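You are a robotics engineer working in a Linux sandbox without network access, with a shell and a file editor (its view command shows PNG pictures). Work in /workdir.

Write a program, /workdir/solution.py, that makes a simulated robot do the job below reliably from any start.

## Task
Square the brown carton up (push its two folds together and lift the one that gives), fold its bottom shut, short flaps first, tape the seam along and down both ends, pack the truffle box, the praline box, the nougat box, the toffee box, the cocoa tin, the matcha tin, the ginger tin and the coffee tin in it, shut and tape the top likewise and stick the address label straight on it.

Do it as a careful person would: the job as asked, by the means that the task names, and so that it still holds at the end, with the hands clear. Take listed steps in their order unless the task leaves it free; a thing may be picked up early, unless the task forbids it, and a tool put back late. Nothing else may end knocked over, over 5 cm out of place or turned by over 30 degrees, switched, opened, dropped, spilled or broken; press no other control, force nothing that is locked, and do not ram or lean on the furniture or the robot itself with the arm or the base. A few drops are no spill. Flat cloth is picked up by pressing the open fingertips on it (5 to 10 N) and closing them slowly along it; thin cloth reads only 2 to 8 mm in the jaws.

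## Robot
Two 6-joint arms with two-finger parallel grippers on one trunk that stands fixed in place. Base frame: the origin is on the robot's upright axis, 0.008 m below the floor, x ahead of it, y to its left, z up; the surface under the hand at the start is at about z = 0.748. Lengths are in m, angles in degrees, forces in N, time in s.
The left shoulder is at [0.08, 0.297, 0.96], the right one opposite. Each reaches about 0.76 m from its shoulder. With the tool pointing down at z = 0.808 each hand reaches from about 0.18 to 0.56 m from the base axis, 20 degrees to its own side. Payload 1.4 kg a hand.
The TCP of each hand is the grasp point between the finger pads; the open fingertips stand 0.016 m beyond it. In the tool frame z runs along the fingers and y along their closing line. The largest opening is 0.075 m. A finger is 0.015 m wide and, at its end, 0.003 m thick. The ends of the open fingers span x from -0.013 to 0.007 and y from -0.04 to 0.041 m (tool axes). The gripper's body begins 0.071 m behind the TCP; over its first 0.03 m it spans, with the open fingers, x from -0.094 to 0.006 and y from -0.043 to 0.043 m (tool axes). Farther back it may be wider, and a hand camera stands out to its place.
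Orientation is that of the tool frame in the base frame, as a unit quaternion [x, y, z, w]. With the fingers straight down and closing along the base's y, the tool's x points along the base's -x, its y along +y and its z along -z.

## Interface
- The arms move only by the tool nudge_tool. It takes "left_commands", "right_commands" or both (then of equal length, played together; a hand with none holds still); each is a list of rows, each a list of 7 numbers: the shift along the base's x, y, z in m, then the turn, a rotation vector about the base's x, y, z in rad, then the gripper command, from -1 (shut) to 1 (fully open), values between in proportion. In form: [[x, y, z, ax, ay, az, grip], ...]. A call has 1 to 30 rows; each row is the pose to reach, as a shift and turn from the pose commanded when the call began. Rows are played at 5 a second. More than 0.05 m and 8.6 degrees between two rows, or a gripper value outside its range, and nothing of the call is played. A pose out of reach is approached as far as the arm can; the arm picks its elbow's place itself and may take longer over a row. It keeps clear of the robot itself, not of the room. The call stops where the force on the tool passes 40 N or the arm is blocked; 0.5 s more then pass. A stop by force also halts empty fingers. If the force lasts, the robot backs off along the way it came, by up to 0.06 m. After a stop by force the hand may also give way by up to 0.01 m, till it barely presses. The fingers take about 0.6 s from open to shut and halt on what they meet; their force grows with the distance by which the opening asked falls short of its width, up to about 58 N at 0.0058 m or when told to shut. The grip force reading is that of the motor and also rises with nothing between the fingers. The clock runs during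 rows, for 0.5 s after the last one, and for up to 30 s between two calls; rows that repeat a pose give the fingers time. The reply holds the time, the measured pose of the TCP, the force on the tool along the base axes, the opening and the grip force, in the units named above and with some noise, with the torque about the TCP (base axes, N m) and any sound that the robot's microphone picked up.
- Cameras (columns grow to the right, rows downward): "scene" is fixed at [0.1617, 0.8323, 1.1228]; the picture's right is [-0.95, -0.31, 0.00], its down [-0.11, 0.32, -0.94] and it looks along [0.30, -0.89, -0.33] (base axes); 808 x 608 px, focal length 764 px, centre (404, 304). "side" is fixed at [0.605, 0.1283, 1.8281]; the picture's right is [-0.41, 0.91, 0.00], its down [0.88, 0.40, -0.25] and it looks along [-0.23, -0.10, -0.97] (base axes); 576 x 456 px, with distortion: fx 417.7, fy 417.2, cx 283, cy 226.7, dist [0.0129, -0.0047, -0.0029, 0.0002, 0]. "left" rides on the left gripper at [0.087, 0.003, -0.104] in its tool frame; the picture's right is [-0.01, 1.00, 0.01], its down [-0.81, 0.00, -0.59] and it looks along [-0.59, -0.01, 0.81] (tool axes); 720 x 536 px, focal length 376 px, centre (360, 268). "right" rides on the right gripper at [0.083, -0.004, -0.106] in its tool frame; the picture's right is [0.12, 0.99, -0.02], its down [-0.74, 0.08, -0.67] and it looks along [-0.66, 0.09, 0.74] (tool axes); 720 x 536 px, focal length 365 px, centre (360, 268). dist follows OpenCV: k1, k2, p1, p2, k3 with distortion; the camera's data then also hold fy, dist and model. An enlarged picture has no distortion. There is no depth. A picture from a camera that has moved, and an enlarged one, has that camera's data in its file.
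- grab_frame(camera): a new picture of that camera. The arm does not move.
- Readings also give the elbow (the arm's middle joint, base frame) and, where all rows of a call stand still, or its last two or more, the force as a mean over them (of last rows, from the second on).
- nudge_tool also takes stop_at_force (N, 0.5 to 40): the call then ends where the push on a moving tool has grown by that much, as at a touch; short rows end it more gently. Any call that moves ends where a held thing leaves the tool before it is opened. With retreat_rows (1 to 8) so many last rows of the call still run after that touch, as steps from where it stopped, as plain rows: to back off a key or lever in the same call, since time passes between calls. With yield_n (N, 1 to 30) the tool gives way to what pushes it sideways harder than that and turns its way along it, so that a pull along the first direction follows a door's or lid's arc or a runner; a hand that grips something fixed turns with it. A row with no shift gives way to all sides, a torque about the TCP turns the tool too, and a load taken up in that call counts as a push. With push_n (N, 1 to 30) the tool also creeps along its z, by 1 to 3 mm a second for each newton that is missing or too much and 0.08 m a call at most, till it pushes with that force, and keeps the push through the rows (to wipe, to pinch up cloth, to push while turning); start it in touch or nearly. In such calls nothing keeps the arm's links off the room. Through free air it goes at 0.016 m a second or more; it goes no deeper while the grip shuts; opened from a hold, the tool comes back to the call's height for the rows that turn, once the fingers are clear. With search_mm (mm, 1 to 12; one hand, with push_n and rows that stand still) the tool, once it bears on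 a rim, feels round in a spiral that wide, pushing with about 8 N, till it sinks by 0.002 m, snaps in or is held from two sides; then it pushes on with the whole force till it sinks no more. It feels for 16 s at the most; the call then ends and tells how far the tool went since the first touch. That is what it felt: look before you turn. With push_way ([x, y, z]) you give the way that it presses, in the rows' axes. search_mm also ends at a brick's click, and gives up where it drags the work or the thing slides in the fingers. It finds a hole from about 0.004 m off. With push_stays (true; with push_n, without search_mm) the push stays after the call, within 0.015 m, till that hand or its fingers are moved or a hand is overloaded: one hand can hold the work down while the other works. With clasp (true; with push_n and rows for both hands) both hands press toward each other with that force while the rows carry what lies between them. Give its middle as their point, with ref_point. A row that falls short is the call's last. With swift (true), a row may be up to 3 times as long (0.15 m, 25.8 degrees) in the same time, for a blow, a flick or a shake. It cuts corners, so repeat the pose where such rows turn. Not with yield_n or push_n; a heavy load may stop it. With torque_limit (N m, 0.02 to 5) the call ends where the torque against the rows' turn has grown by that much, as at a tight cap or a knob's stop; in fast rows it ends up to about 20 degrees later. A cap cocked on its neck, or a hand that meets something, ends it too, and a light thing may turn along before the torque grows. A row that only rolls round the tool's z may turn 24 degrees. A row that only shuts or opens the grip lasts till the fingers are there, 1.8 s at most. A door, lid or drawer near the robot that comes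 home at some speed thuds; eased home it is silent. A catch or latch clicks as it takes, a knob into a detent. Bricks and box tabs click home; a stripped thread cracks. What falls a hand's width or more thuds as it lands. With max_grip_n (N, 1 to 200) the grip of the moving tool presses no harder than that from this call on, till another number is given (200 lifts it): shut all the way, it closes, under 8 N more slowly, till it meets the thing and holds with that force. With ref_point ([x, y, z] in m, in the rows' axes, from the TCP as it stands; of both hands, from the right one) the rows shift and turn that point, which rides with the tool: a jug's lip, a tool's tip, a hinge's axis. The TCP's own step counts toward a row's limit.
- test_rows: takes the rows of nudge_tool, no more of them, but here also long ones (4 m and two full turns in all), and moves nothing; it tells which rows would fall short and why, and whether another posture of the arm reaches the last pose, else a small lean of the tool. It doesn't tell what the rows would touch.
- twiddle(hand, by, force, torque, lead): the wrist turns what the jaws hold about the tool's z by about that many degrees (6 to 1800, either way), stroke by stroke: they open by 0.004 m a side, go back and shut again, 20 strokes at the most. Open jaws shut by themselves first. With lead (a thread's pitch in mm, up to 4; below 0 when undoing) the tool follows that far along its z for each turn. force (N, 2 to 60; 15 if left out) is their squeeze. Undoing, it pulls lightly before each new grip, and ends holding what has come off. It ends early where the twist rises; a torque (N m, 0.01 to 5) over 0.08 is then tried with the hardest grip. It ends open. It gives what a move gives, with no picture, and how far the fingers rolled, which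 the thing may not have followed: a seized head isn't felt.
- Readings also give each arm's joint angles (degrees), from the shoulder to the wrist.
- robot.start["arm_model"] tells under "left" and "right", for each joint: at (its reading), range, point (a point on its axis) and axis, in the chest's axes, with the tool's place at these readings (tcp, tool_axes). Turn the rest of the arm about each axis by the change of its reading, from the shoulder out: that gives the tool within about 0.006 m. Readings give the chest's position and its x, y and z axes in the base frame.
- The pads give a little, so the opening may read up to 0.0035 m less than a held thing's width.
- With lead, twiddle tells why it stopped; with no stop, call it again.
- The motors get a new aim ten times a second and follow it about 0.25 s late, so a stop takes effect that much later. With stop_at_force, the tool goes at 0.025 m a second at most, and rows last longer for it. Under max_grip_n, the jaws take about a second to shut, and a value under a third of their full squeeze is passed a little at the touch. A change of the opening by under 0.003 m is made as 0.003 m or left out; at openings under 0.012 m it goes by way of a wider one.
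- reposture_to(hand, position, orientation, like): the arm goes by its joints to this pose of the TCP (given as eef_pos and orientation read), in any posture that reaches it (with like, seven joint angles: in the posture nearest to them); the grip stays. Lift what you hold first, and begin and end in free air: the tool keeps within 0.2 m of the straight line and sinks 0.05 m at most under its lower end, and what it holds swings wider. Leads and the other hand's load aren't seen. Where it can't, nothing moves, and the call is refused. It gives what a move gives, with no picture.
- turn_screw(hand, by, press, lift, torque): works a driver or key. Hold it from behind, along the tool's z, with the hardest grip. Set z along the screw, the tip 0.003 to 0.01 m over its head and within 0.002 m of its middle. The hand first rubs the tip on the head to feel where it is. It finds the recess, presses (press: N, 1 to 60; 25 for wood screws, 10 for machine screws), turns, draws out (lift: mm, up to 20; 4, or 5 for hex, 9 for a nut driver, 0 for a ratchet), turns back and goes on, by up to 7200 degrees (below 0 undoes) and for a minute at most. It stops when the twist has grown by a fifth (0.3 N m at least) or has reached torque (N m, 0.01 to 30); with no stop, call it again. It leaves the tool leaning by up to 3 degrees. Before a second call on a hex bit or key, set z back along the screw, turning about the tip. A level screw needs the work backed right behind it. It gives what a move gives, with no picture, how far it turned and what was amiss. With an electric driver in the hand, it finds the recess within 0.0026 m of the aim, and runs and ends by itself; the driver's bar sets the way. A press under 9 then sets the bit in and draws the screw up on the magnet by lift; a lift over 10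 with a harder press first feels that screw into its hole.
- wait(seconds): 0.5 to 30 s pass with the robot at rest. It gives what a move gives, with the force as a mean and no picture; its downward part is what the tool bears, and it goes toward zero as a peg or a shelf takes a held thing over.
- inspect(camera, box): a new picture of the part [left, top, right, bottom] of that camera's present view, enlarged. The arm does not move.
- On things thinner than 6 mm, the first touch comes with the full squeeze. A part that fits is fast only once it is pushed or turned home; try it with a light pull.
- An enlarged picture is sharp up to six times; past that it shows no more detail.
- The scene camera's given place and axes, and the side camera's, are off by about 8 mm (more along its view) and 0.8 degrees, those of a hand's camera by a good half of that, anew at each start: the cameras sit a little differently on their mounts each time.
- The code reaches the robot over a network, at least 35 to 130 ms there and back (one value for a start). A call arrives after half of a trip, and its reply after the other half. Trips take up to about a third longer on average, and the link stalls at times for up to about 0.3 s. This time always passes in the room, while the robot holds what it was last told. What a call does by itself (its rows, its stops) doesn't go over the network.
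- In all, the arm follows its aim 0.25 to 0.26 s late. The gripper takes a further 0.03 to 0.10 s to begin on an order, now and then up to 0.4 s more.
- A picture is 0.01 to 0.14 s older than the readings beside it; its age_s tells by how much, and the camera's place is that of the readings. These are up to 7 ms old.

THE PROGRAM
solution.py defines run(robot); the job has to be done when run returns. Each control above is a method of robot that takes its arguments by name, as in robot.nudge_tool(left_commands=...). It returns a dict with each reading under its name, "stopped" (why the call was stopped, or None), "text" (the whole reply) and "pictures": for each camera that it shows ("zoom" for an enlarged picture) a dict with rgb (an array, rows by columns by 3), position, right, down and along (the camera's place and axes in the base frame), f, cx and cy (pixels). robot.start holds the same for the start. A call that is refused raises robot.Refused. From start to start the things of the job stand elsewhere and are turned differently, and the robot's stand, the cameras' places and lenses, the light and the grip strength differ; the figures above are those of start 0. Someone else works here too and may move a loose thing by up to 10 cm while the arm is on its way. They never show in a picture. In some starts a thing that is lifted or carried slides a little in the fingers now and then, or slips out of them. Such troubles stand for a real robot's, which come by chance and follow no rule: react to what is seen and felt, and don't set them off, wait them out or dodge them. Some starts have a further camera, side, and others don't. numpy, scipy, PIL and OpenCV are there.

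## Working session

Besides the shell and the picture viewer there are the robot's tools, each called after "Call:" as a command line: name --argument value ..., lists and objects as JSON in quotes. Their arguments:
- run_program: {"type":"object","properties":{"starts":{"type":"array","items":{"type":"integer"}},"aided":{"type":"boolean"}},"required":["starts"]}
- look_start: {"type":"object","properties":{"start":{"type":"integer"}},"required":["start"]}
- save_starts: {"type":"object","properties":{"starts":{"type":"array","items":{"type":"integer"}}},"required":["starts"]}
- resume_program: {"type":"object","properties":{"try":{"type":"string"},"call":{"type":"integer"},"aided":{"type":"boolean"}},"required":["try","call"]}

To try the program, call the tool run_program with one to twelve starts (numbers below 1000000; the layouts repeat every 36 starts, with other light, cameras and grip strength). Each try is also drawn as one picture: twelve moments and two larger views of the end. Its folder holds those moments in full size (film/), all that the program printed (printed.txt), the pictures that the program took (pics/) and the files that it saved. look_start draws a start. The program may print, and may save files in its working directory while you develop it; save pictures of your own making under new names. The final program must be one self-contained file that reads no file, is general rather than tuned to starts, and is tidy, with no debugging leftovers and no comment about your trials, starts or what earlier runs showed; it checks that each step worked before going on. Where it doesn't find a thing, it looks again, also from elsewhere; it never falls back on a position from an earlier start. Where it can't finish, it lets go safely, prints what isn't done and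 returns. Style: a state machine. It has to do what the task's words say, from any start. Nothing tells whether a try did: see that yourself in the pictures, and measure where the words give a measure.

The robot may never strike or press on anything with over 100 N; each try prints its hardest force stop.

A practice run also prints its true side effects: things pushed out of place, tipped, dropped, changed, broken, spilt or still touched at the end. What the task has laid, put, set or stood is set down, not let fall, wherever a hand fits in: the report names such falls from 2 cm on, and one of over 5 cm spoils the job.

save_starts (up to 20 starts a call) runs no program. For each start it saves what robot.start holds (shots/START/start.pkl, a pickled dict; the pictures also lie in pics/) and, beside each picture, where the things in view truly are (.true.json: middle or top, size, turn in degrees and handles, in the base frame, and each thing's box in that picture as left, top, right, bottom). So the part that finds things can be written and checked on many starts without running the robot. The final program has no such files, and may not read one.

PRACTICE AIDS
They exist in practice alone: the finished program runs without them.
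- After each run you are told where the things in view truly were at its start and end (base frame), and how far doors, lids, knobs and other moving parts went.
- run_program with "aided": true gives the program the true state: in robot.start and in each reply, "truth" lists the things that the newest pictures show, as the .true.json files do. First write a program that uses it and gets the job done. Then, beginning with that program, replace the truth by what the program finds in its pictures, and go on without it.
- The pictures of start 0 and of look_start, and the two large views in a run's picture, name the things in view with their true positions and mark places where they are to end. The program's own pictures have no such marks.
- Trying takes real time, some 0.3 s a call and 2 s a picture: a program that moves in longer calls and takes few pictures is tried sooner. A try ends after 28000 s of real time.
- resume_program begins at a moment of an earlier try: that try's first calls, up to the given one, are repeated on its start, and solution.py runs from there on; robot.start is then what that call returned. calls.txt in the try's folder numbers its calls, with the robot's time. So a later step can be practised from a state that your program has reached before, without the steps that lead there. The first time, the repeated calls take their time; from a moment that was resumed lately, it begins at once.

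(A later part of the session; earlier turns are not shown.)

```bash
cd /workdir; wc src/*.py; cat src/5_carton.py src/7_cell.py
```

```text
   314   1744  13187 src/1_core.py
   281   1625  14131 src/2_rig.py
   297   2036  16380 src/3_see.py
   189   1187   9283 src/4_things.py
    85    530   4009 src/5_carton.py
   350   2720  17810 src/6_plans.py
   221   1527  12792 src/7_cell.py
   340   2319  19469 src/8_moving.py
   475   3198  27608 src/90_work.py
   284   1286  12578 src/91_job.py
  2836  18172 147247 total


# ---------------------------------------------------------------- the carton

LONG, SHORT, WALL, FLAP, BOARD, SLOT = .23, .16, .101, .08, .0035, .0043
ENDS, SIDES = ('right', 'left'), ('front', 'back')


class Carton:
    """The carton. Its frame lies amid the hinges of the open end, z out of that end, x toward the right wall."""

    def __init__(self, pose=Pose(), corner=90, closed=False, folds=None):
        self.pose, self.corner, self.closed = pose, corner, closed
        self.folds = dict.fromkeys(ENDS + SIDES, 0) | (folds or {})
        self.depth = WALL + (BOARD if closed else FLAP)

    def changed(self, pose=None, corner=None, **folds):
        return Carton(pose or self.pose, corner or self.corner, self.closed, self.folds | folds)

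    def placed(self, foot, yaw, lying=False):
        """On the table with the middle of its walls over a point: open end up, or lying on its front wall."""
        if not lying:
            return self.changed(flat(foot + Z * self.depth, yaw))
        R = rot(Z, yaw) @ rot(X, 90)
        return self.changed(Pose(foot + Z * (BOARD + SHORT / 2 * sin(self.corner)) + R[:, 2] * WALL / 2, R))

    def facing(self, yaw):
        """The same standing carton, with its walls named so that its frame is turned about this far."""
        if abs(wrap(self.pose.yaw - yaw)) < 90:
            return self
        return self.changed(self.pose @ flat((0, 0, 0), 180), **dict(zip(ENDS[::-1] + SIDES[::-1], self.folds.values())))

    @property
    def lying(self):
        return self.pose.R[2, 2] < .7

    @property
    def middle(self):
        return self.pose @ vec(0, 0, -WALL / 2)

    @property
    def foot(self):
        return vec(*self.middle[:2], self.points()[:, 2].min())

    def points(self):
        """Points all over the room that it takes."""
        u, v, w = np.mgrid[-.5:.5:8j, -.5:.5:6j, -self.depth:FLAP * cos(min(self.folds.values())):8j].reshape(3, -1)
        return self.pose @ np.column_stack([u * (LONG + 2 * BOARD) + v * SHORT * cos(self.corner),
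                                            v * (SHORT * sin(self.corner) + 2 * BOARD), w])

    def hinge(self, side):
        """Frame on the middle of a flap's hinge, x out of the wall, and half the hinge's length."""
        across, sign = heading(self.corner), 1 if side in ('right', 'back') else -1
        if side in SIDES:
            return self.pose @ flat(sign * across * SHORT / 2, sign * 90), LONG / 2
        return self.pose @ flat(vec(sign * LONG / 2, 0, -BOARD), self.corner - sign * 90), SHORT / 2

    def flap(self, side, fold):
        """Frame on the middle of the hinge: z toward the flap's free edge, x out of its outer face."""
        return self.hinge(side)[0] @ Pose(R=rot(Y, -fold))

    def blocks(self, without=()):
        blocks = []
        for side, fold in self.folds.items():
            hinge, half = self.hinge(side)
            blocks.append(Block(hinge @ Pose((BOARD / 2, 0, -self.depth / 2)), (BOARD / 2, half, self.depth / 2)))
            if side not in without:
                blocks.append(Block(self.flap(side, fold) @ Pose((BOARD / 2, 0, FLAP / 2)), (BOARD / 2, half, FLAP / 2)))
        return blocks

    def halo(self):
        """The room that it may take if it has been pushed a little."""
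        base = flat(self.foot, self.pose.yaw)
        return Block(base, np.abs(base.inv() @ self.points()).max(0) + (.025, .025, 0))

    def solids(self):
        solids = []
        for side, fold in self.folds.items():
            hinge, half = self.hinge(side)
            height, sheet = WALL - 2 * BOARD * (side in ENDS), oblong(0, BOARD, SLOT - half, half - SLOT)
            far = hinge @ Pose((0, 0, -height), rot(X, 180) @ rot(Y, -90 * self.closed))
            solids += [Solid(hinge, oblong(0, BOARD, -half, half), -height, 0, BROWN),
                       Solid(hinge @ Pose(R=rot(Y, -fold)), sheet, 0, FLAP, BROWN, fold < 75),
                       Solid(far, sheet, 0, FLAP, BROWN, not self.closed)]
        return solids


# ---------------------------------------------------------------- knowing where things are

TABLE_ABOUT = .745


def check(condition, trouble):
    if not condition:
        raise Trouble(trouble)


def spread(Q, first, count):
    """So many postures that differ most from each other, in a short order."""
    chosen = [first]
    for _ in range(count):
        chosen.append(Q[np.min([np.linalg.norm((Q - q) * (1, 1, 1, 1, 1.3, .6), axis=1) for q in chosen], 0).argmax()])
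    order = [chosen.pop(0)]
    while chosen:
        order.append(chosen.pop(int(np.argmin([np.abs(q - order[-1]).max() for q in chosen]))))
    return order[1:]


def raised(arm, yaw, lean=0, out=.27, z=1.):
    """A pose well above the table, at a bearing from the arm's base."""
    return Pose(vec(*arm.chain.base[:2], z) + heading(yaw) * out, rot(Z, yaw) @ rot(Y, -lean) @ DOWN)


class Cell(Rig):
    """The robot, with what it has seen of the things around it."""

    def __init__(self, robot):
        super().__init__(robot, robot.start['arm_model'])
        self.goods, self.gun, self.feeder, self.card = all_goods(), Gun('tape gun'), Feeder('label feeder'), Card('card')
        self.table, self.carton, self.likely, self.views, self.scene_error, self.doubts = None, None, [], [], Pose(), 0
        self.mounts = {arm: View(robot.start['pictures'][arm.name], [], arm).mount for arm in self.arms}

    def loose(self):
        """The things that stand on the table and may be put elsewhere."""
        things = [good for good in self.goods if not good.packed] + [self.gun]
        return [thing for thing in things if thing.pose and thing not in (self.left.held, self.right.held)]

    def fixed(self):
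        return [block for thing in (self.table, self.feeder, self.card) if thing.pose for block in thing.blocks()]

    def blocks(self, *without):
        return self.fixed() + [block for thing in self.loose() + [self.carton] if thing not in without for block in thing.blocks()]

    def look(self, arm=None):
        """A new picture from a hand's camera, or from the scene camera."""
        camera = arm.name if arm else 'scene'
        view = View(self.call('grab_frame', camera=camera)['pictures'][camera], self.arms, arm)
        if not arm:
            view.pose = view.given @ self.scene_error
        return view

    def viewpoints(self, arm, target, distances, blocks, steep=.5):
        """Postures in which the hand's camera sees a point over its fingers."""
        mount = self.mounts[arm]
        sight = mount.R @ unit(vec(0, -.25, 1))
        R = ATTITUDES[(ATTITUDES @ sight)[:, 2] < -steep]
        P = np.vstack([target - R @ (mount.p + sight * distance) for distance in distances])
        Q, margin = arm.chain.solve_all(P, np.tile(R, (len(distances), 1, 1)))
        Q = Q[margin > 10]
        Q = Q[self.space(arm, blocks, Arm.FULL, bool(self.other(arm).held)).gaps(Q) > .018] if len(Q) else Q
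        check(len(Q), f'the {arm.name} hand finds no place to look from')
        return Q

    def aim_camera(self, arm, target, cost):
        """Bring a hand to the posture of least cost from which it sees a point."""
        self.move(arm, arm.chain.pose(min(self.viewpoints(arm, target, (.22, .3), self.blocks()), key=cost)), Arm.FULL)

    def overview(self):
        """Pictures of the whole table."""
        views, low = [], [Block(Pose((.6, 0, TABLE_ABOUT)), (.45, .9, .11))]
        for how in [(yaw, 0, .3, 1.) for yaw in (35, 0, -35)] + [(yaw, 15, .32, 1.08) for yaw in (-30, -5, 25)]:
            self.travel({arm: raised(arm, *how) for arm in self.arms}, low, Arm.FULL)
            views += [self.look(arm) for arm in self.arms]
        return views + [self.look()], low

    def calibrate(self):
        """Find the flat carton, look at it from many postures and work out the errors of arms and cameras from that."""
        views, low = self.overview()
        brown, sheet = votes(views, BROWN, TABLE_ABOUT), oblong(-1, 1, -1, 1) * (LONG + SHORT, WALL + 2 * FLAP) / 2
        place, yaw, score = seek([(brown, filled(sheet * .95), 1), (brown, border(sheet * 1.12), -.5)], range(-150, -29, 3))
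        check(score > .5, 'the flat carton is not in sight')
        low += [Block(Pose((place[0] + .37, 0, .9)), (.2, .6, .17)), Block(Pose((.5, place[1] * .7, 1)), (.5, .015, .5))]
        tours = [spread(self.viewpoints(arm, place + vec(0, arm.side * .06, TABLE_ABOUT), (.26, .31, .36), low, .55), arm.q, 8)
                 for arm in self.arms]
        for postures in zip(*tours):
            self.travel({arm: arm.chain.pose(q) for arm, q in zip(self.arms, postures)}, low[:2])
            views += [self.look(arm) for arm in self.arms]

        def cameras(x):
            errors = dict(zip(self.arms, x[4:34].reshape(2, -1)))
            return [v.arm.camera(v.read_q, v.mount, errors[v.arm]) if v.arm else v.given @ twist(x[34:]) for v in views]

        flat_carton, doubt = Carton(corner=2), np.r_[np.radians([1, .7, .7, 2, 2, 3]), np.repeat([.007, .004, .007], 3)]
        fit = Fit(lambda x: flat_carton.placed(x[:3], x[3], True).solids(), np.r_[place[:2], TABLE_ABOUT, yaw, np.zeros(36)],
                  np.r_[.03, .03, .015, 5, doubt, doubt, .006, .006, [.012] * 4], views, (45, 30, 18, 10, 6, 4, 3), 16, cameras)
        check(fit.share > .5, 'the pictures of the flat carton do not agree')
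        for arm, errors in zip(self.arms, fit.x[4:34].reshape(2, -1)):
            arm.calibrate(errors)
        for view, pose in zip(views, cameras(fit.x)):
            view.pose = pose
        self.scene_error, self.carton = twist(fit.x[34:]), flat_carton.placed(fit.x[:3], fit.x[3], True)
        self.table = Table(views, fit.x[2])
        return views

    def in_sight(self, views, height):
        """The cells of the table over which two pictures show this height."""
        points = CELLS + Z * (self.table.z + height)
        return (self.table.inside(CELLS) > -.03) & (sum(view.shows(points, view.project(points)) for view in views) > min(len(views) - 1, 1))

    def find(self, thing, views):
        """Seek a thing on the table. A good is sought where nothing else stands."""
        allowed = self.table.inside(CELLS) > -.03
        if isinstance(thing, Good):
            allowed = self.in_sight(views, .02)
            for block in [block for other in self.loose() if other is not thing for block in other.blocks()]:
                allowed &= block.distance(CELLS + Z * (self.table.z + .02)) > .012
        return thing.find(views, self.table.z, allowed)

    def search(self, thing, arm, around):
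        """Look for a thing from several sides, around a point and then on toward the carton."""
        views = []
        for target in np.linspace(around, self.carton.foot, 3, endpoint=False):
            for q in spread(self.viewpoints(arm, target, (.32, .4), self.blocks()), arm.q, 4):
                self.move(arm, arm.chain.pose(q), Arm.FULL)
                views += [self.look(arm)] + [self.look()] * (not views)
                if len(views) > 2 and self.find(thing, views):
                    return
        raise Trouble(f'the {thing.name} is not to be found')

    def relocate(self, thing, arm, guess):
        """Measure a thing from a hand, and search for it if it is not near a guess. Tells whether it was."""
        thing.pose = guess
        there = thing.refine([self.look(arm)], guess)
        if not there:
            self.search(thing, arm, guess.p)
        return there

    def confirm(self, thing, arm):
        """Measure a thing from the hand that is about to take it. Returns how it lies against where it was thought to."""
        thought = thing.pose
        check(self.relocate(thing, arm, thought), f'the {thing.name} was not where it had been')
        check(norm(thing.pose.p - thought.p) < .015 and angle(thing.pose.R, thought.R) < 12, f'the {thing.name} has shifted')
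        return thing.pose @ thought.inv()

    def fit_carton(self, views, guess):
        """How well the pictures bear out a carton near a guess (over 1 where they do), that carton and the cameras' places."""
        def carton(x):
            return guess.changed(None, x[4], **dict(zip(guess.folds, x[5:]))).placed(x[:3], x[3], guess.lying)

        fit = Fit(lambda x: carton(x).solids(), [*guess.middle[:2], self.table.z, guess.pose.yaw, guess.corner, *guess.folds.values()],
                  [.02, .02, .002, 8, .01 if guess.closed else 12, 6, 6, 6, 6], views, (36, 24, 16, 10, 6, 4, 3))
        return fit.overlap(BROWN) + .4 * fit.share, carton(fit.x), fit.cameras

    def seek_carton(self, views):
        """Guesses of the carton anywhere on the table, standing or lying."""
        carton, guesses = self.carton, []
        for lying, corner in ((False, 90), (True, 90)) if carton.closed else ((False, 80), (True, 75), (True, 35), (True, 3)):
            model = carton.changed(None, corner).placed(vec(0, 0, 0), 0, lying)
            high = model.points().max(0)
            brown, outline = votes(views, BROWN, self.table.z + high[2] * .6), oblong(-1, 1, -1, 1) * high[:2]
            probes, allowed = [(brown, filled(outline * .85), 1), (brown, border(outline * 1.2), -.5)], self.in_sight(views, high[2] * .6)
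            for yaws in np.arange(-180, 0, 6).reshape(5 if corner > 45 else 3, -1):
                place, yaw, _ = seek(probes, yaws, allowed)
                guesses.append(model.placed(place + Z * self.table.z, carton.pose.yaw + wrap(yaw - carton.pose.yaw, 180), lying))
        return guesses

    def see_carton(self, *others):
        """Look at the carton from both sides and measure it, beginning at the thought state and at other likely ones."""
        carton, arms = self.carton, [arm for arm in self.arms if not arm.held]
        for outward, enough in ((-5, 1.04), (20, 1), (5, .97)):
            target, halos, goals = carton.points().mean(0), [guess.halo() for guess in (carton, *others)], {}
            blocks = self.blocks() + halos[:1] + [Block(Pose((.5, np.clip(target[1], -.08, .08), 1)), (.5, .03, .5))]
            for arm in arms:
                Q, usual = self.viewpoints(arm, target, (.36, .42), blocks), arm.solve(raised(arm, arm.side * outward, 20, .3, 1.1))[0]
                goals[arm] = arm.chain.pose(Q[np.linalg.norm((Q - usual) * (2, 1, 1, 1, 1, .5), axis=1).argmin()])
            self.travel(goals, self.blocks(), Arm.FULL, shunned=halos)
            *_, scene = views = [self.look(arm) for arm in arms] + [self.look()]
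            scene.doubt = scene.doubt * (1 + len(arms))
            fits = [self.fit_carton(views, guess) for guess in dict.fromkeys((self.carton, carton, *others))]
            if max(fit[0] for fit in fits) < 1.13:
                fits += [self.fit_carton(views, guess) for guess in self.seek_carton(views)]
                fits.append(self.fit_carton(views, max(fits, key=lambda fit: fit[0])[1]))
            quality, carton, cameras = max(fits, key=lambda fit: fit[0])
            if quality > enough:
                self.carton, self.views, self.scene_error = carton, views, scene.given.inv() @ cameras[scene]
                scene.pose = cameras[scene]
                return carton
        raise Trouble('the carton is not to be made out')

    def confirm_carton(self, within=.016):
        """With the hands where they are, make sure that the carton has stayed in its place. Returns it as it is seen.

        A difference that comes again after a new measurement lies with the cameras, so more is allowed then.
        """
        quality, carton, _ = self.fit_carton([self.look(arm) for arm in self.arms if arm.held is not self.gun] + [self.look()], self.carton)
        if quality < .95 - .07 * self.doubts or np.abs(carton.points() - self.carton.points())[:, :2].max() > within + .006 * self.doubts:
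            self.doubts += 1
            raise Trouble('the carton has shifted')
        self.doubts = 0
        return carton.placed(vec(*carton.foot[:2], self.table.z), carton.pose.yaw, carton.lying)

    def move(self, arm, pose, opening=None, swept=None):
        """Bring one hand to a pose. The other one makes way if it is idle."""
        other, goals = self.other(arm), {arm: pose}
        swept = swept or arm.balls(arm.solve(pose)[0], arm.hand(opening))
        if not other.busy and gap_between(swept, other.balls())[0] < .02:
            goals[other] = raised(other, other.side * 35)
        self.travel(goals, self.blocks(), {arm: opening})

    def approach(self, *steps, opening=None):
        """Bring hands to where their steps begin."""
        if len(steps) == 1:
            self.move(steps[0].arm, steps[0].aims[0].pose, opening, steps[0].swept)
        else:
            self.travel({step.arm: step.aims[0].pose for step in steps}, self.blocks(), opening)
        self.settle(*(step.arm for step in steps))
```

```bash
cd /workdir; cat src/90_work.py
```

```text
# ---------------------------------------------------------------- working on the carton

FLOOR = BOARD - WALL
COLUMNS = (-.031, .025)
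PLACES = [(Box, x, y, FLOOR) for x in COLUMNS for y in (.02, -.02)] + [(Tin, x, 0, FLOOR) for x in COLUMNS] + [
    (Tin, 0, y, FLOOR + Good.HEIGHT) for y in (.039, -.039)]
PROUD = .023
PACKING_RANGE, SHUTTING_RANGE = ((.42, .05), -120), (((.43, -.125), -46), ((.47, -.125), -44))


def tilts(place):
    """The tilts of the hand at which it fits between the short flaps, with a good at this place."""
    return (9, 11) if place[1] < 0 else (5, 7) if place[1] else (-8, -4)


class Worker(Mover):
    """Squares, folds, tapes, tips, packs and labels."""

    # where the work is done

    def either(self, plan, carton, least=0.):
        return finest(plan.best(arm, carton.pose, self.surroundings(), None, least) for arm in self.arms)

    def holding(self, carton, grip=gun_grip(True)):
        """The left hand's steps while the gun goes along: it holds the flaps shut, then the carton steady."""
        steps = []
        for plan, part, wider in ((shutting_plan(), TAPING[:4], 0), (dab_plan(*STEADY), TAPING[3:], .025)):
            hand = np.vstack([hand_balls(Arm.FULL) + (0, 0, 0, wider), self.gun.balls(grip.inv())])
            gun = Step(1, self.right, [rolling(grip, *k).within(carton.pose) for k in part], hand)
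            steps.append(plan.best(self.left, carton.pose, self.fixed(), gun.swept))
        return steps

    def fit_for_taping(self, carton, least=0.):
        merit = self.room_for(carton)
        if merit > least:
            merit = min(merit, taping_plan().best(self.right, carton.pose, self.fixed(), None, least).merit)
        return min(merit, *(step.merit for step in self.holding(carton))) if merit > least else merit

    def fit_for_shutting(self, carton, least=0.):
        """How well the hands can fold and tape a carton that stands like this."""
        merit = self.fit_for_taping(carton, least)
        for plan in [*map(edge_plan, ENDS + SIDES), *map(squeeze_plan, ENDS)]:
            if merit > least:
                merit = min(merit, self.either(plan, carton, least).merit)
        return merit

    def packing(self, carton, place, tilt, least=0.):
        return packing_plan(tilt, *place[1:], place[0] is Box).best(self.left, carton.pose, self.surroundings(), None, least)

    def fit_for_packing(self, carton, least=0.):
        merit = self.room_for(carton)
        for place in PLACES:
            if merit > least:
                merit = min(merit, finest(self.packing(carton, place, tilt, least / 2.5) for tilt in tilts(place)).merit * 2.5)
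        return merit

    def work_place(self, carton, packing):
        """The best place for the carton to be shut in, or packed in. It is best amid the range that the arms allow."""
        fitness, (middle, usual), (far, turn) = (self.fit_for_packing, PACKING_RANGE, (2, 600)) if packing else (
            self.fit_for_shutting, SHUTTING_RANGE[carton.closed], (.25, 40))
        others, choices = np.vstack([self.gun.balls(self.gun.pose)[::4, :3]] + [good.pose.p for good in self.goods if not good.packed]), []
        for foot, change in product(self.grid((.28, .58), (-.22, .3), .015), np.linspace(-1, 1, 9) * (40 if packing else 12)):
            crowd = (Block(flat(foot, usual + change), (LONG / 2, SHORT / 2, 1)).distance(others) < .05).sum()
            choices.append((1 - .05 * crowd - norm(foot[:2] - middle) / far - abs(change) / turn, (foot, usual + change)))
        place = pick_best(choices, lambda place, least: fitness(carton.placed(*place), least), .6)
        check(place, 'there is no place to work on the carton')
        return carton.placed(*place)

    # squaring

    def squaring(self, blocks):
        """Both hands' steps, and the carton as it will lie after them."""
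        carton = self.carton
        fold = carton.pose @ (vec(-LONG / 2, 0, -WALL / 2) - heading(carton.corner) * SHORT / 2)
        base, start = flat((*fold[:2], self.table.z), carton.pose.yaw), round(carton.corner) if carton.corner > 6 else 2
        options = [[squaring_plan(arm.side, off, start).best(arm, base, self.table.blocks(.011) + blocks[1:]) for arm in self.arms]
                   for off in (0, -.02, .02, -.035, .035)]
        return (max(options, key=lambda steps: round(min(step.merit for step in steps) * 4 + .4)),
                carton.changed(None, 75).placed(base @ (X * .18), base.yaw, True))

    def course(self):
        """The room that it takes to square the flat carton, stand it up and work on it."""
        steps, carton = self.squaring(self.fixed())
        check(min(step.merit for step in steps) > 0, 'the hands do not reach the folds')
        parts = [*steps, carton]
        while carton.lying:
            carton, steps, stages = self.next_rest(carton, self.places[0])
            parts += steps + stages
            check(len(parts) < 25, 'there is no way to stand the carton up')
        for a, b in zip([carton] + self.places, self.places):
            parts += [between(a.facing(b.pose.yaw), b, share) for share in (.25, .5, .75, 1)]
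        return np.vstack([zone_of(*parts, wider=.012), [(*self.feeder.pose @ (-X * far), .03) for far in (.05, .09, .13)]])

    def open_up(self, harder):
        """Push the two folds together, lift the right one, and bend the walls over so that they stay up."""
        carton, (left, right) = self.carton, self.arms
        steps, opened = self.squaring(self.fixed())
        check(min(step.merit for step in steps) > 0, 'the hands do not reach the folds')
        self.make_room(zone_of(*steps))
        self.approach(*steps, opening=0)
        self.confirm_carton()
        ways = {step.arm: step.aims for step in steps}
        if carton.corner < 6:
            self.go({arm: (way[1] + Z * (self.table.z - (way[1].pose @ way[1].at)[2] - .004)).exerting(-Z * 4)
                     for arm, way in ways.items()}, speed=.03, hold=2)
            ways = {arm: [aim + Z * ((arm.pose @ arm.aim.at)[2] - self.table.z) for aim in way] for arm, way in ways.items()}
        self.go({arm: way[1] for arm, way in ways.items()}, speed=.03, hold=1)
        self.settle(left, right, tolerance=.001)
        along = carton.pose.R[:, 0]
        self.go({arm: way[2].exerting() + along * arm.side * .006 for arm, way in ways.items()}, speed=.03, hold=1)
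        for first, last, share in ((2, 3, .35), (2, 4, harder), (4, 7, 1)):
            self.go({arm: [aim.exerting(aim.force * share) for aim in way[first:last]] for arm, way in ways.items()}, speed=.035, hold=1)
            if abs((left.lag() - right.lag()) @ along) > .025:
                self.go({arm: [aim.exerting() for aim in way[last - 1::-1]] for arm, way in ways.items()}, speed=.05)
                raise Trouble('the folds did not give')
        self.go({arm: way[7:] for arm, way in ways.items()}, speed=.045, hold=15)
        self.go({right: ways[right][:-len(BENDING) - 1:-1]}, speed=.04)
        self.back_off({right: along * .1}, .04)
        self.carton, self.likely = opened, [carton, opened.changed(None, 35).placed(opened.foot, carton.pose.yaw, True)]
        self.back_off({left: -left.aim.pose.R[:, 2] * .03, right: Z * .05})

    def shearing(self, target, sides, shift, turn, least=0.):
        """Both hands' steps that shear the tube past square by two flaps and bring it back to a target, and its stages."""
        carton, steps = self.carton, []
        over, last = (139, 94) if carton.corner < 90 else (75, 87)
        start, end = (np.r_[k.foot, k.pose.yaw, corner] for k, corner in ((carton, carton.corner), (target, last)))
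        middle = np.r_[end[:3] + shift, end[3] + turn, over]
        stages = [carton.changed(None, k[4]).placed(k[:3], k[3]) for k in (start, *np.linspace(start, middle, 5), *np.linspace(middle, end, 4)[1:])]
        merit, model = min(map(self.room_for, stages[3:])) * 2, Carton(corner=round(carton.corner))
        for arm, side in zip(self.arms, sides):
            if merit <= least:
                return [Step()], stages
            frames = [stage.hinge(side)[0] @ model.hinge(side)[0].inv() for stage in stages]
            other = Step(1, self.left, steps[0].aims[:2], steps[0].hand).swept if steps else None
            steps.append(pinch_plan(side, model.corner, (0,) * 8).best(arm, frames, self.surroundings(), other, least))
            merit = min(merit, steps[-1].merit)
        steps[0].merit = min(merit, ease(gap_between(*(step.balls for step in steps)).min())) if merit > 0 else merit
        return steps, stages

    def true_up(self, target):
        """Bend the standing tube's creases till it stays square, and set it at a target. Tells whether the hands could."""
        choices = [(1 - math.hypot(x, y) * 2 - abs(turn + 30) / 300, (sides, vec(x, y, 0), turn)) for sides, x, y, turn in product(
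            (('back', 'right'), ('back', 'front'), ('left', 'right'), ('left', 'front')), (-.04, 0, .04), (-.04, 0, .04), (0, -15, -30, -45))]
        choice = pick_best(choices, lambda choice, least: self.shearing(target, *choice, least)[0][0].merit, .7)
        if not choice:
            return False
        steps, stages = self.shearing(target, *choice)
        self.make_room(zone_of(*steps, *stages))
        self.pinch(*steps)
        self.carton, self.likely = stages[-1], [self.carton]
        self.go({step.arm: step.aims[2:6] for step in steps}, speed=.07, spin=25, hold=5)
        self.go({step.arm: step.aims[6:] for step in steps}, speed=.06, spin=20, hold=2)
        self.unpinch(*self.arms)
        return True

    # folding

    def keep_down(self, end, side):
        """One hand keeps a short flap down. Returns the other hand's step that bends a long flap over it."""
        carton, arm, blocks = self.carton, getattr(self, end), self.surroundings()
        plans = {arm: keeping_plan(end, side), self.other(arm): edge_plan(side, round(carton.folds[side]))}

        def beginning_with(first):
            step, second = plans[first].best(first, carton.pose, blocks), self.other(first)
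            swept = Step(1, first, step.aims[:7], hand_balls(Arm.FULL)).swept if step.aims else None
            return {first: step, second: plans[second].best(second, carton.pose, blocks, swept)}

        steps = max(map(beginning_with, self.arms), key=lambda steps: min(step.merit for step in steps.values()))
        check(min(step.merit for step in steps.values()) > 0, f'the hands cannot keep the {end} flap down')
        self.approach(steps[arm], opening=0)
        self.go({arm: steps[arm].aims[1]}, speed=.04, hold=1)
        check(norm(arm.lag()) < .018, f'the hand does not get down to the {end} flap')
        self.settle(arm, tolerance=.003, tries=2)
        arm.busy = True
        return steps[self.other(arm)]

    def bend(self, side, proud=None):
        """Press a flap down by its free edge, over a short one that may stand proud."""
        carton = self.carton
        step = self.keep_down(proud, side) if proud else self.either(edge_plan(side, round(carton.folds[side])), carton)
        check(step.merit > 0, f'the hands cannot get at the {side} flap')
        arm, other, (above, first, *way) = step.arm, self.other(step.arm), step.aims
        self.approach(step, opening=0)
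        self.confirm_carton()
        self.go({arm: first.exerting(-Z * 2)}, speed=.03, hold=1)
        self.carton, self.likely = carton.changed(**{side: 65 if side in ENDS else 45}), [carton]
        for i, aim in enumerate(way):
            lag = arm.lag()
            if lag[2] < (-.018 if i < len(way) - 3 else -.03):
                self.likely.append(carton.changed(**{side: 25}))
                break
            if other.busy and i == len(way) - 4:
                self.stand_back(other)
            lag[2] *= i > 2
            arm.urge(.8 * lag)
            self.go({arm: aim}, speed=.05, hold=1)
        arm.relax()
        other.busy = False
        self.go({arm: [arm.aim.exerting(), arm.aim.exerting() + Z * (above.pose.p[2] - arm.aim.pose.p[2])]}, speed=.045)

    def stand_back(self, arm):
        """Take one hand away while the other stays at its work."""
        other = self.other(arm)
        self.back_off({arm: Z * .025})
        arm.busy, other.busy = False, True
        self.move(arm, raised(arm, arm.side * 35))
        other.busy = False

    def crease(self, side, opening):
        """Squeeze a short flap against its wall, so that it stays down. Returns how far the jaws closed."""
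        step = self.either(squeeze_plan(side), self.carton)
        check(step.merit > 0, f'the hands cannot get at the {side} flap')
        arm, aims = step.arm, step.aims
        self.approach(step, opening=Arm.FULL)
        self.confirm_carton()
        self.go({arm: aims[1:3]}, speed=.05, hold=1)
        check(norm(arm.lag()) < .02, f'the jaws do not get over the {side} wall')
        for width in (.05, .03, opening, opening):
            self.go({arm: aims[3].exerting(opening=width)}, hold=3, max_grip_n=200)
        reached = arm.width
        self.go({arm: [aim.exerting(opening=Arm.FULL) for aim in aims[2::-1]]}, speed=.035)
        self.carton = self.carton.changed(**{side: 93 if reached < PROUD else 78})
        return reached

    # taping

    def press_roller(self, x, z, pitch, force):
        """Roll the gun to a point of the seam, pressing. The left hand pushes back against it."""
        left, right = self.arms
        aim = rolling(right.grip, x, z, pitch, force).within(self.carton.pose)
        backing, inward = left.aim.exerting(Z * left.aim.force[2] - aim.force * (.5, .5, 0)), unit(aim.force)
        right.urge(inward * (right.shift @ inward) * -.6)
        for _ in range(3):
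            stopped, lag = self.go({right: aim, left: backing}, speed=.04, hold=1), right.lag()
            astray = lag - inward * (lag @ inward)
            check(not stopped and abs(lag @ inward) < .025 and norm(astray) < .035, 'the roller left its course')
            right.urge(astray * .5)
            if norm(astray) < .012:
                return
        raise Trouble('the roller is stuck')

    def float_roller(self, pitch, *points):
        """Lead the roller through points close to the carton."""
        arm = self.right
        aims = [rolling(arm.grip, x, z, pitch).within(self.carton.pose) for x, z in points]
        self.go({arm: aims, self.left: self.left.aim.exerting(Z * self.left.aim.force[2])}, speed=.04, hold=1)
        for _ in range(4):
            if norm(arm.lag()) < .003:
                return
            arm.urge(arm.lag())
            self.play({arm: [arm.aim] * 2})
        check(norm(arm.lag()) < .008, 'the roller does not get round the edge')

    def shut_flaps(self, step):
        """The left hand comes down astride the gap between the long flaps and holds them shut."""
        carton, arm = self.carton, self.left
        gap = carton.pose.R[:, 1] * FLAP / 2 * (sin(carton.folds['front']) - sin(carton.folds['back']))
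        aims = [aim + gap * share for aim, share in zip(step.aims, (1, 1, .5, 0, 0, 0))]
        self.approach(Step(1, arm, aims, step.hand), opening=Arm.FULL)
        self.confirm_carton()
        self.go({arm: aims[1:]}, speed=.04, hold=2)
        check(arm.lag()[2] > -.012, 'the long flaps do not shut')
        self.carton, self.likely = carton.changed(**SHUT), [carton]
        shut = self.confirm_carton(.02)
        check(min(shut.folds[side] for side in SIDES) > 75, 'a long flap is not held down')
        self.carton = shut.changed(**SHUT)

    def roll_tape(self, within):
        """With the gun in the right hand: hold the long flaps shut and tape up one end, along the seam and down the other."""
        carton, (left, right), wide, high = self.carton, self.arms, AT_WALL + .005, ON_TOP + .004
        hold, steady = self.holding(carton, right.grip)
        check(min(hold.merit, steady.merit) > 0, 'the left hand cannot hold the flaps down')
        self.move(right, rolling(right.grip, *TAPING[0]).within(carton.pose).pose)
        check(right.width > Gun.WIDTHS[0], 'the tape gun slipped from the jaws')
        check(self.gun_slip() < within, 'the tape gun slid in the jaws')
        right.busy, self.heard = True, []
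        self.shut_flaps(hold)
        self.float_roller(10, (wide, -TAB))
        for z in (-TAB, -.042, -.025, -.008):
            self.press_roller(AT_WALL, z, 10, -X * 5.5)
        check('rip' in self.heard, 'the tape does not run')
        self.float_roller(10, (wide, -.008), (wide, .01), (.122, high), (.104, high))
        for point in ((.104, ON_TOP, 10), TAPING[3]):
            self.press_roller(*point, -Z * 6)
        self.back_off({left: Z * .03})
        self.dab(steady.aims[0].within(self.carton.pose @ carton.pose.inv()), 18)
        for point in (*TAPING[4:6], (-.08, ON_TOP, -42), TAPING[6]):
            self.press_roller(*point, -Z * 6)
        self.float_roller(-55, (-.1, high), (-.122, high), (-wide, .012))
        self.float_roller(-55, (-wide, -.01))
        for z in (-.01, -.026, -.042, -TAB):
            self.press_roller(-AT_WALL, z, -55, X * 6)
        self.cut_tape()
        self.back_off({left: Z * .03})
        self.move(left, raised(left, 45))
        self.back_off({right: Z * .08})
        right.busy = False

    def cut_tape(self):
        """Tip the gun onto its blade till the tape has parted, and draw it away."""
        (left, right), self.heard = self.arms, []
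        for pitch, force in ((-47, 5), (-41, 6), (-40, 8), (-39, 10), (-38, 11)):
            if 'snap' not in self.heard:
                self.press_roller(-AT_WALL, -TAB, pitch, X * force)
        right.relax()
        self.go({right: rolling(right.grip, -AT_WALL - .03, -TAB, -40).within(self.carton.pose),
                 left: left.aim.exerting(Z * left.aim.force[2])}, speed=.04, hold=1)

    def bare_spots(self):
        """At how many places of its course the tape is seen to be missing. The right hand looks round the far end for that."""
        carton, arm, end = self.carton, self.right, self.carton.hinge('right')[0]
        self.aim_camera(arm, end.p, lambda q: .06 * norm(q - arm.q) - unit(end.inv() @ arm.chain.pose(q) @ self.mounts[arm].p)[0])
        views, bare = [view for view in self.views if view.arm] + [self.look(arm)], 0
        for point, normal, least in [(vec(x, 0, BOARD), Z, .17) for x in np.linspace(-.09, .09, 5)] + [
                (vec(side * (LONG / 2 + BOARD), 0, z), X * side, least) for side, least in ((1, .09), (-1, .2)) for z in (-.018, -.036)]:
            points, contrasts = carton.pose @ (point + np.outer((-.048, -.043, -.038, -.01, 0, .01, .038, .043, .048), Y)), []
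            for view in views:
                pixels = view.project(points)
                if unit(view.pose.p - points[4]) @ carton.pose.R @ normal > .35 and view.shows(points, pixels).all():
                    before, middle, behind = np.log(view.colours(pixels).reshape(3, 3, 3).mean(1) + .035)
                    contrasts.append(min(norm(middle - card) for card in (before, behind, (before + behind) / 2)))
            bare += max(contrasts, default=1) < least
        return bare

    def dab(self, aim, force):
        """The left fingertips come down on a point and press."""
        self.travel({self.left: aim.pose + Z * .015}, self.blocks(), 0, .012)
        self.settle(self.left)
        self.go({self.left: [aim.exerting(-Z * 2), aim.exerting(-Z * force)]}, speed=.04, hold=2)

    # turning the carton over

    def tipping(self, start, goal, least=0.):
        """Both hands' steps to lift the carton by two points off its middle and lay it on its side."""
        first, last = start.pose @ PIVOT, goal.pose @ vec(0, -PIVOT[1], -WALL - PIVOT[2])
        tall, ahead = math.hypot(SHORT / 2 + BOARD - PIVOT[1], WALL + FLAP + PIVOT[2]), -goal.pose.R[:, 2]
        foot = vec(*last[:2], self.table.z) - ahead * tall * .45
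        points = [first, vec(*first[:2], self.table.z + tall + .004), foot + Z * (tall + .01)]
        points += [foot + tall * (Z * cos(a) + ahead * sin(a)) - Z * .004 for a in (5, 15, 27)] + [last - Z * .003]
        frames = [flat(point, (goal if i > 1 else start).pose.yaw) for i, point in enumerate(points)]
        return [pivot_plan(arm.side).best(arm, frames, self.surroundings(), None, least) for arm in self.arms]

    def tip_over(self, target):
        """Lay the carton, which stands on its open flaps, on its side with those toward the robot, or first slide it round for that."""
        start, model = self.carton, Carton(closed=True)

        def merit(choice, least):
            goal = model.placed(*choice, True)
            value = self.room_for(goal)
            if value > least:
                value = min(value, *(step.merit for step in self.tipping(start, goal, least)))
            if value > least:
                value = min(value, self.fit_for_standing(goal, target, least))
            return value

        choices = [(1 - norm(foot - start.foot) * 2 - abs(turn) / 250, (foot + heading(start.pose.yaw + turn + 90) * .04, start.pose.yaw + turn))
                   for foot in self.grid((.3, .6), (-.2, .2), .03) for turn in range(-75, 16, 15)]
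        choice = pick_best(choices, merit, .65)
        if start.pose.yaw > -60 and (not choice or merit(choice, 0) < .4):
            return self.slide(self.sliding_goal(start, lambda goal, _: (start.pose.yaw - goal.pose.yaw) / 50))
        check(choice, 'there is no room to turn the carton over')
        goal = model.placed(*choice, True)
        steps = self.tipping(start, goal)
        self.make_room(zone_of(goal, start.placed((start.foot + goal.foot) / 2, (start.pose.yaw + choice[1]) / 2)))
        inward = {step.arm: [step.arm.side * (goal if i > 1 else start).pose.R[:, 0] for i in range(7)] for step in steps}
        self.approach(*(Step(1, step.arm, [step.aims[0] + inward[step.arm][0] * -.02]) for step in steps), opening=0)
        self.confirm_carton()
        self.go({step.arm: [step.aims[0], step.aims[0].exerting(inward[step.arm][0] * 8)] for step in steps}, speed=.04, hold=2)
        self.carton, self.likely = goal, [start]
        self.go({step.arm: [aim.exerting(way * 8 + Z * .45) for aim, way in zip(step.aims, inward[step.arm])] for step in steps},
                speed=.05, spin=15, hold=2)
        self.go({step.arm: [step.aims[-1], step.aims[-1] + inward[step.arm][-1] * -.025] for step in steps}, speed=.04)

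    # packing

    def enter(self, place, tilt, opening=None):
        """Bring the left hand over a place in the carton. Returns its aims, for the long walls as they are seen from there."""
        step = self.packing(self.carton, place, tilt)
        check(step.merit > 0, 'the hand does not get into the carton')
        self.approach(step, opening=opening)
        across, shift = self.carton.pose.R[:, 1], self.confirm_carton().pose.p - self.carton.pose.p
        return [aim + across * (shift @ across) for aim in step.aims]

    def thread(self, aims):
        """Lead the left hand through aims one by one, making up for what it strays sideways."""
        for aim in aims:
            self.go({self.left: aim}, speed=.07, hold=1)
            self.left.urge(self.left.lag() * (.6, .6, 0))

    def stow(self, good, place, tilt):
        """Put a good in its place in the carton."""
        arm = self.left
        self.take_good(good, self.picking(good, tilt, OFF_MIDDLE))
        self.lift(arm)
        aims = self.enter(place, tilt)
        check(arm.width > good.WIDTHS[0], f'the {good.name} slipped from the jaws')
        self.thread(aims[:5])
        if arm.lag()[2] < -.01:
            self.blocked[place] += 1
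            if self.blocked[place] < 3:
                self.thread(aims[3::-1])
                raise Trouble(f'something lies where the {good.name} is to go')
        else:
            self.go({arm: aims[5] + Z * (.004 + arm.lag()[2])}, speed=.04, hold=2)
        self.release(arm, arm.width + .009)
        good.packed = True
        self.thread(aims[6:7])
        self.shove(aims)

    def shove(self, aims):
        """Push a box that the hand is over against the long wall, and leave the carton."""
        if aims[7:]:
            above, beside, pushed = aims[7:]
            self.jaws(self.left, 0)
            self.thread([above, beside])
            self.go({self.left: pushed}, speed=.04, hold=1)
            self.left.relax()
            self.go({self.left: pushed.toward(beside, .5)}, speed=.06)
        self.thread(aims[3::-1])

    # labelling

    def labelling(self, carton, least=0.):
        """A merit; the steps that take the label, lay it on a long flap and hold it there; its place on the carton and in the jaws."""
        blocks, best, (left, right) = self.surroundings(), (least,), self.arms
        for skew, turn in product(range(-60, 31, 10), (1, -1)):
            grip = label_grip(skew * turn, turn)
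            if right.held and angle(grip.R, right.grip.R) > 1:
                continue
            take = label_plan(skew * turn, turn, False).best(right, self.feeder.pose + Z * Feeder.HEIGHT, blocks + carton.blocks())
            worth = min(take.merit * 1.4, 1) * (1.6 - abs(skew) / 200)
            for place in (flat((0, y, BOARD), yaw) for y, yaw in product((-.04, .04), (180, 0)) if worth > 0):
                lay = label_plan(skew * turn, turn, True).best(right, carton.pose @ place, blocks + carton.blocks(SIDES), None, best[0] / worth)
                if lay.merit > 0:
                    hold = dab_plan(tuple((place @ (X * .035))[:2].round(3))).best(left, carton.pose, blocks, lay.swept)
                    if worth * min(lay.merit, hold.merit) > best[0]:
                        best = worth * min(lay.merit, hold.merit), take, lay, hold, place, grip
        return best

    def take_label(self, step):
        arm = self.right
        self.aim_camera(arm, self.feeder.pose.p + Z * Feeder.HEIGHT, lambda q: norm(q - arm.solve(step.aims[0].pose)[0]))
        slip = self.confirm(self.feeder, arm)
        near, there, bent, *off = (aim.within(slip) for aim in step.aims)
        self.approach(Step(1, arm, [near, there], step.hand), opening=.036)
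        self.go({arm: there}, speed=.04, hold=1)
        check(norm(arm.lag()) < .008, 'the jaws do not get onto the label')
        self.settle(arm, tries=2)
        self.play({arm: [there.toward(bent, share).exerting(opening=opening) for share, opening in (
            (0, .028), (0, .02), (0, .016), (.2, .016), (.4, .012), (.6, .012), (.75, .008), (.9, .004), *[(1, 0)] * 4)]}, max_grip_n=200)
        self.go({arm: off}, speed=.04, hold=1)

    def stick_label(self, take, lay, hold, place, grip):
        """Take the label from its feeder, lay it on the carton and press it down."""
        left, right = self.arms
        if not right.held:
            self.take_label(take)
            right.held, right.grip = Label('label'), grip
        self.move(right, lay.aims[0].pose + Z * .02)
        self.go({right: lay.aims[0]}, speed=.04, hold=1)
        self.settle(right)
        self.go({right: lay.aims[1:-3]}, speed=.03, hold=1)
        right.held, right.busy = None, True
        self.dab(hold.aims[0], 6)
        self.jaws(right, .012, hold=3)
        self.go({right: lay.aims[-3:]}, speed=.03)
        self.stand_back(right)
        for along in (.018, 0, -.018, -.038):
            self.back_off({left: Z * .025})
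            press = dab_plan(tuple((place @ (X * along))[:2].round(3))).best(left, self.carton.pose, self.surroundings())
            check(press.merit > 0, 'the hand cannot press the label down')
            self.dab(press.aims[0], 6)
        self.back_off({left: Z * .025})
```

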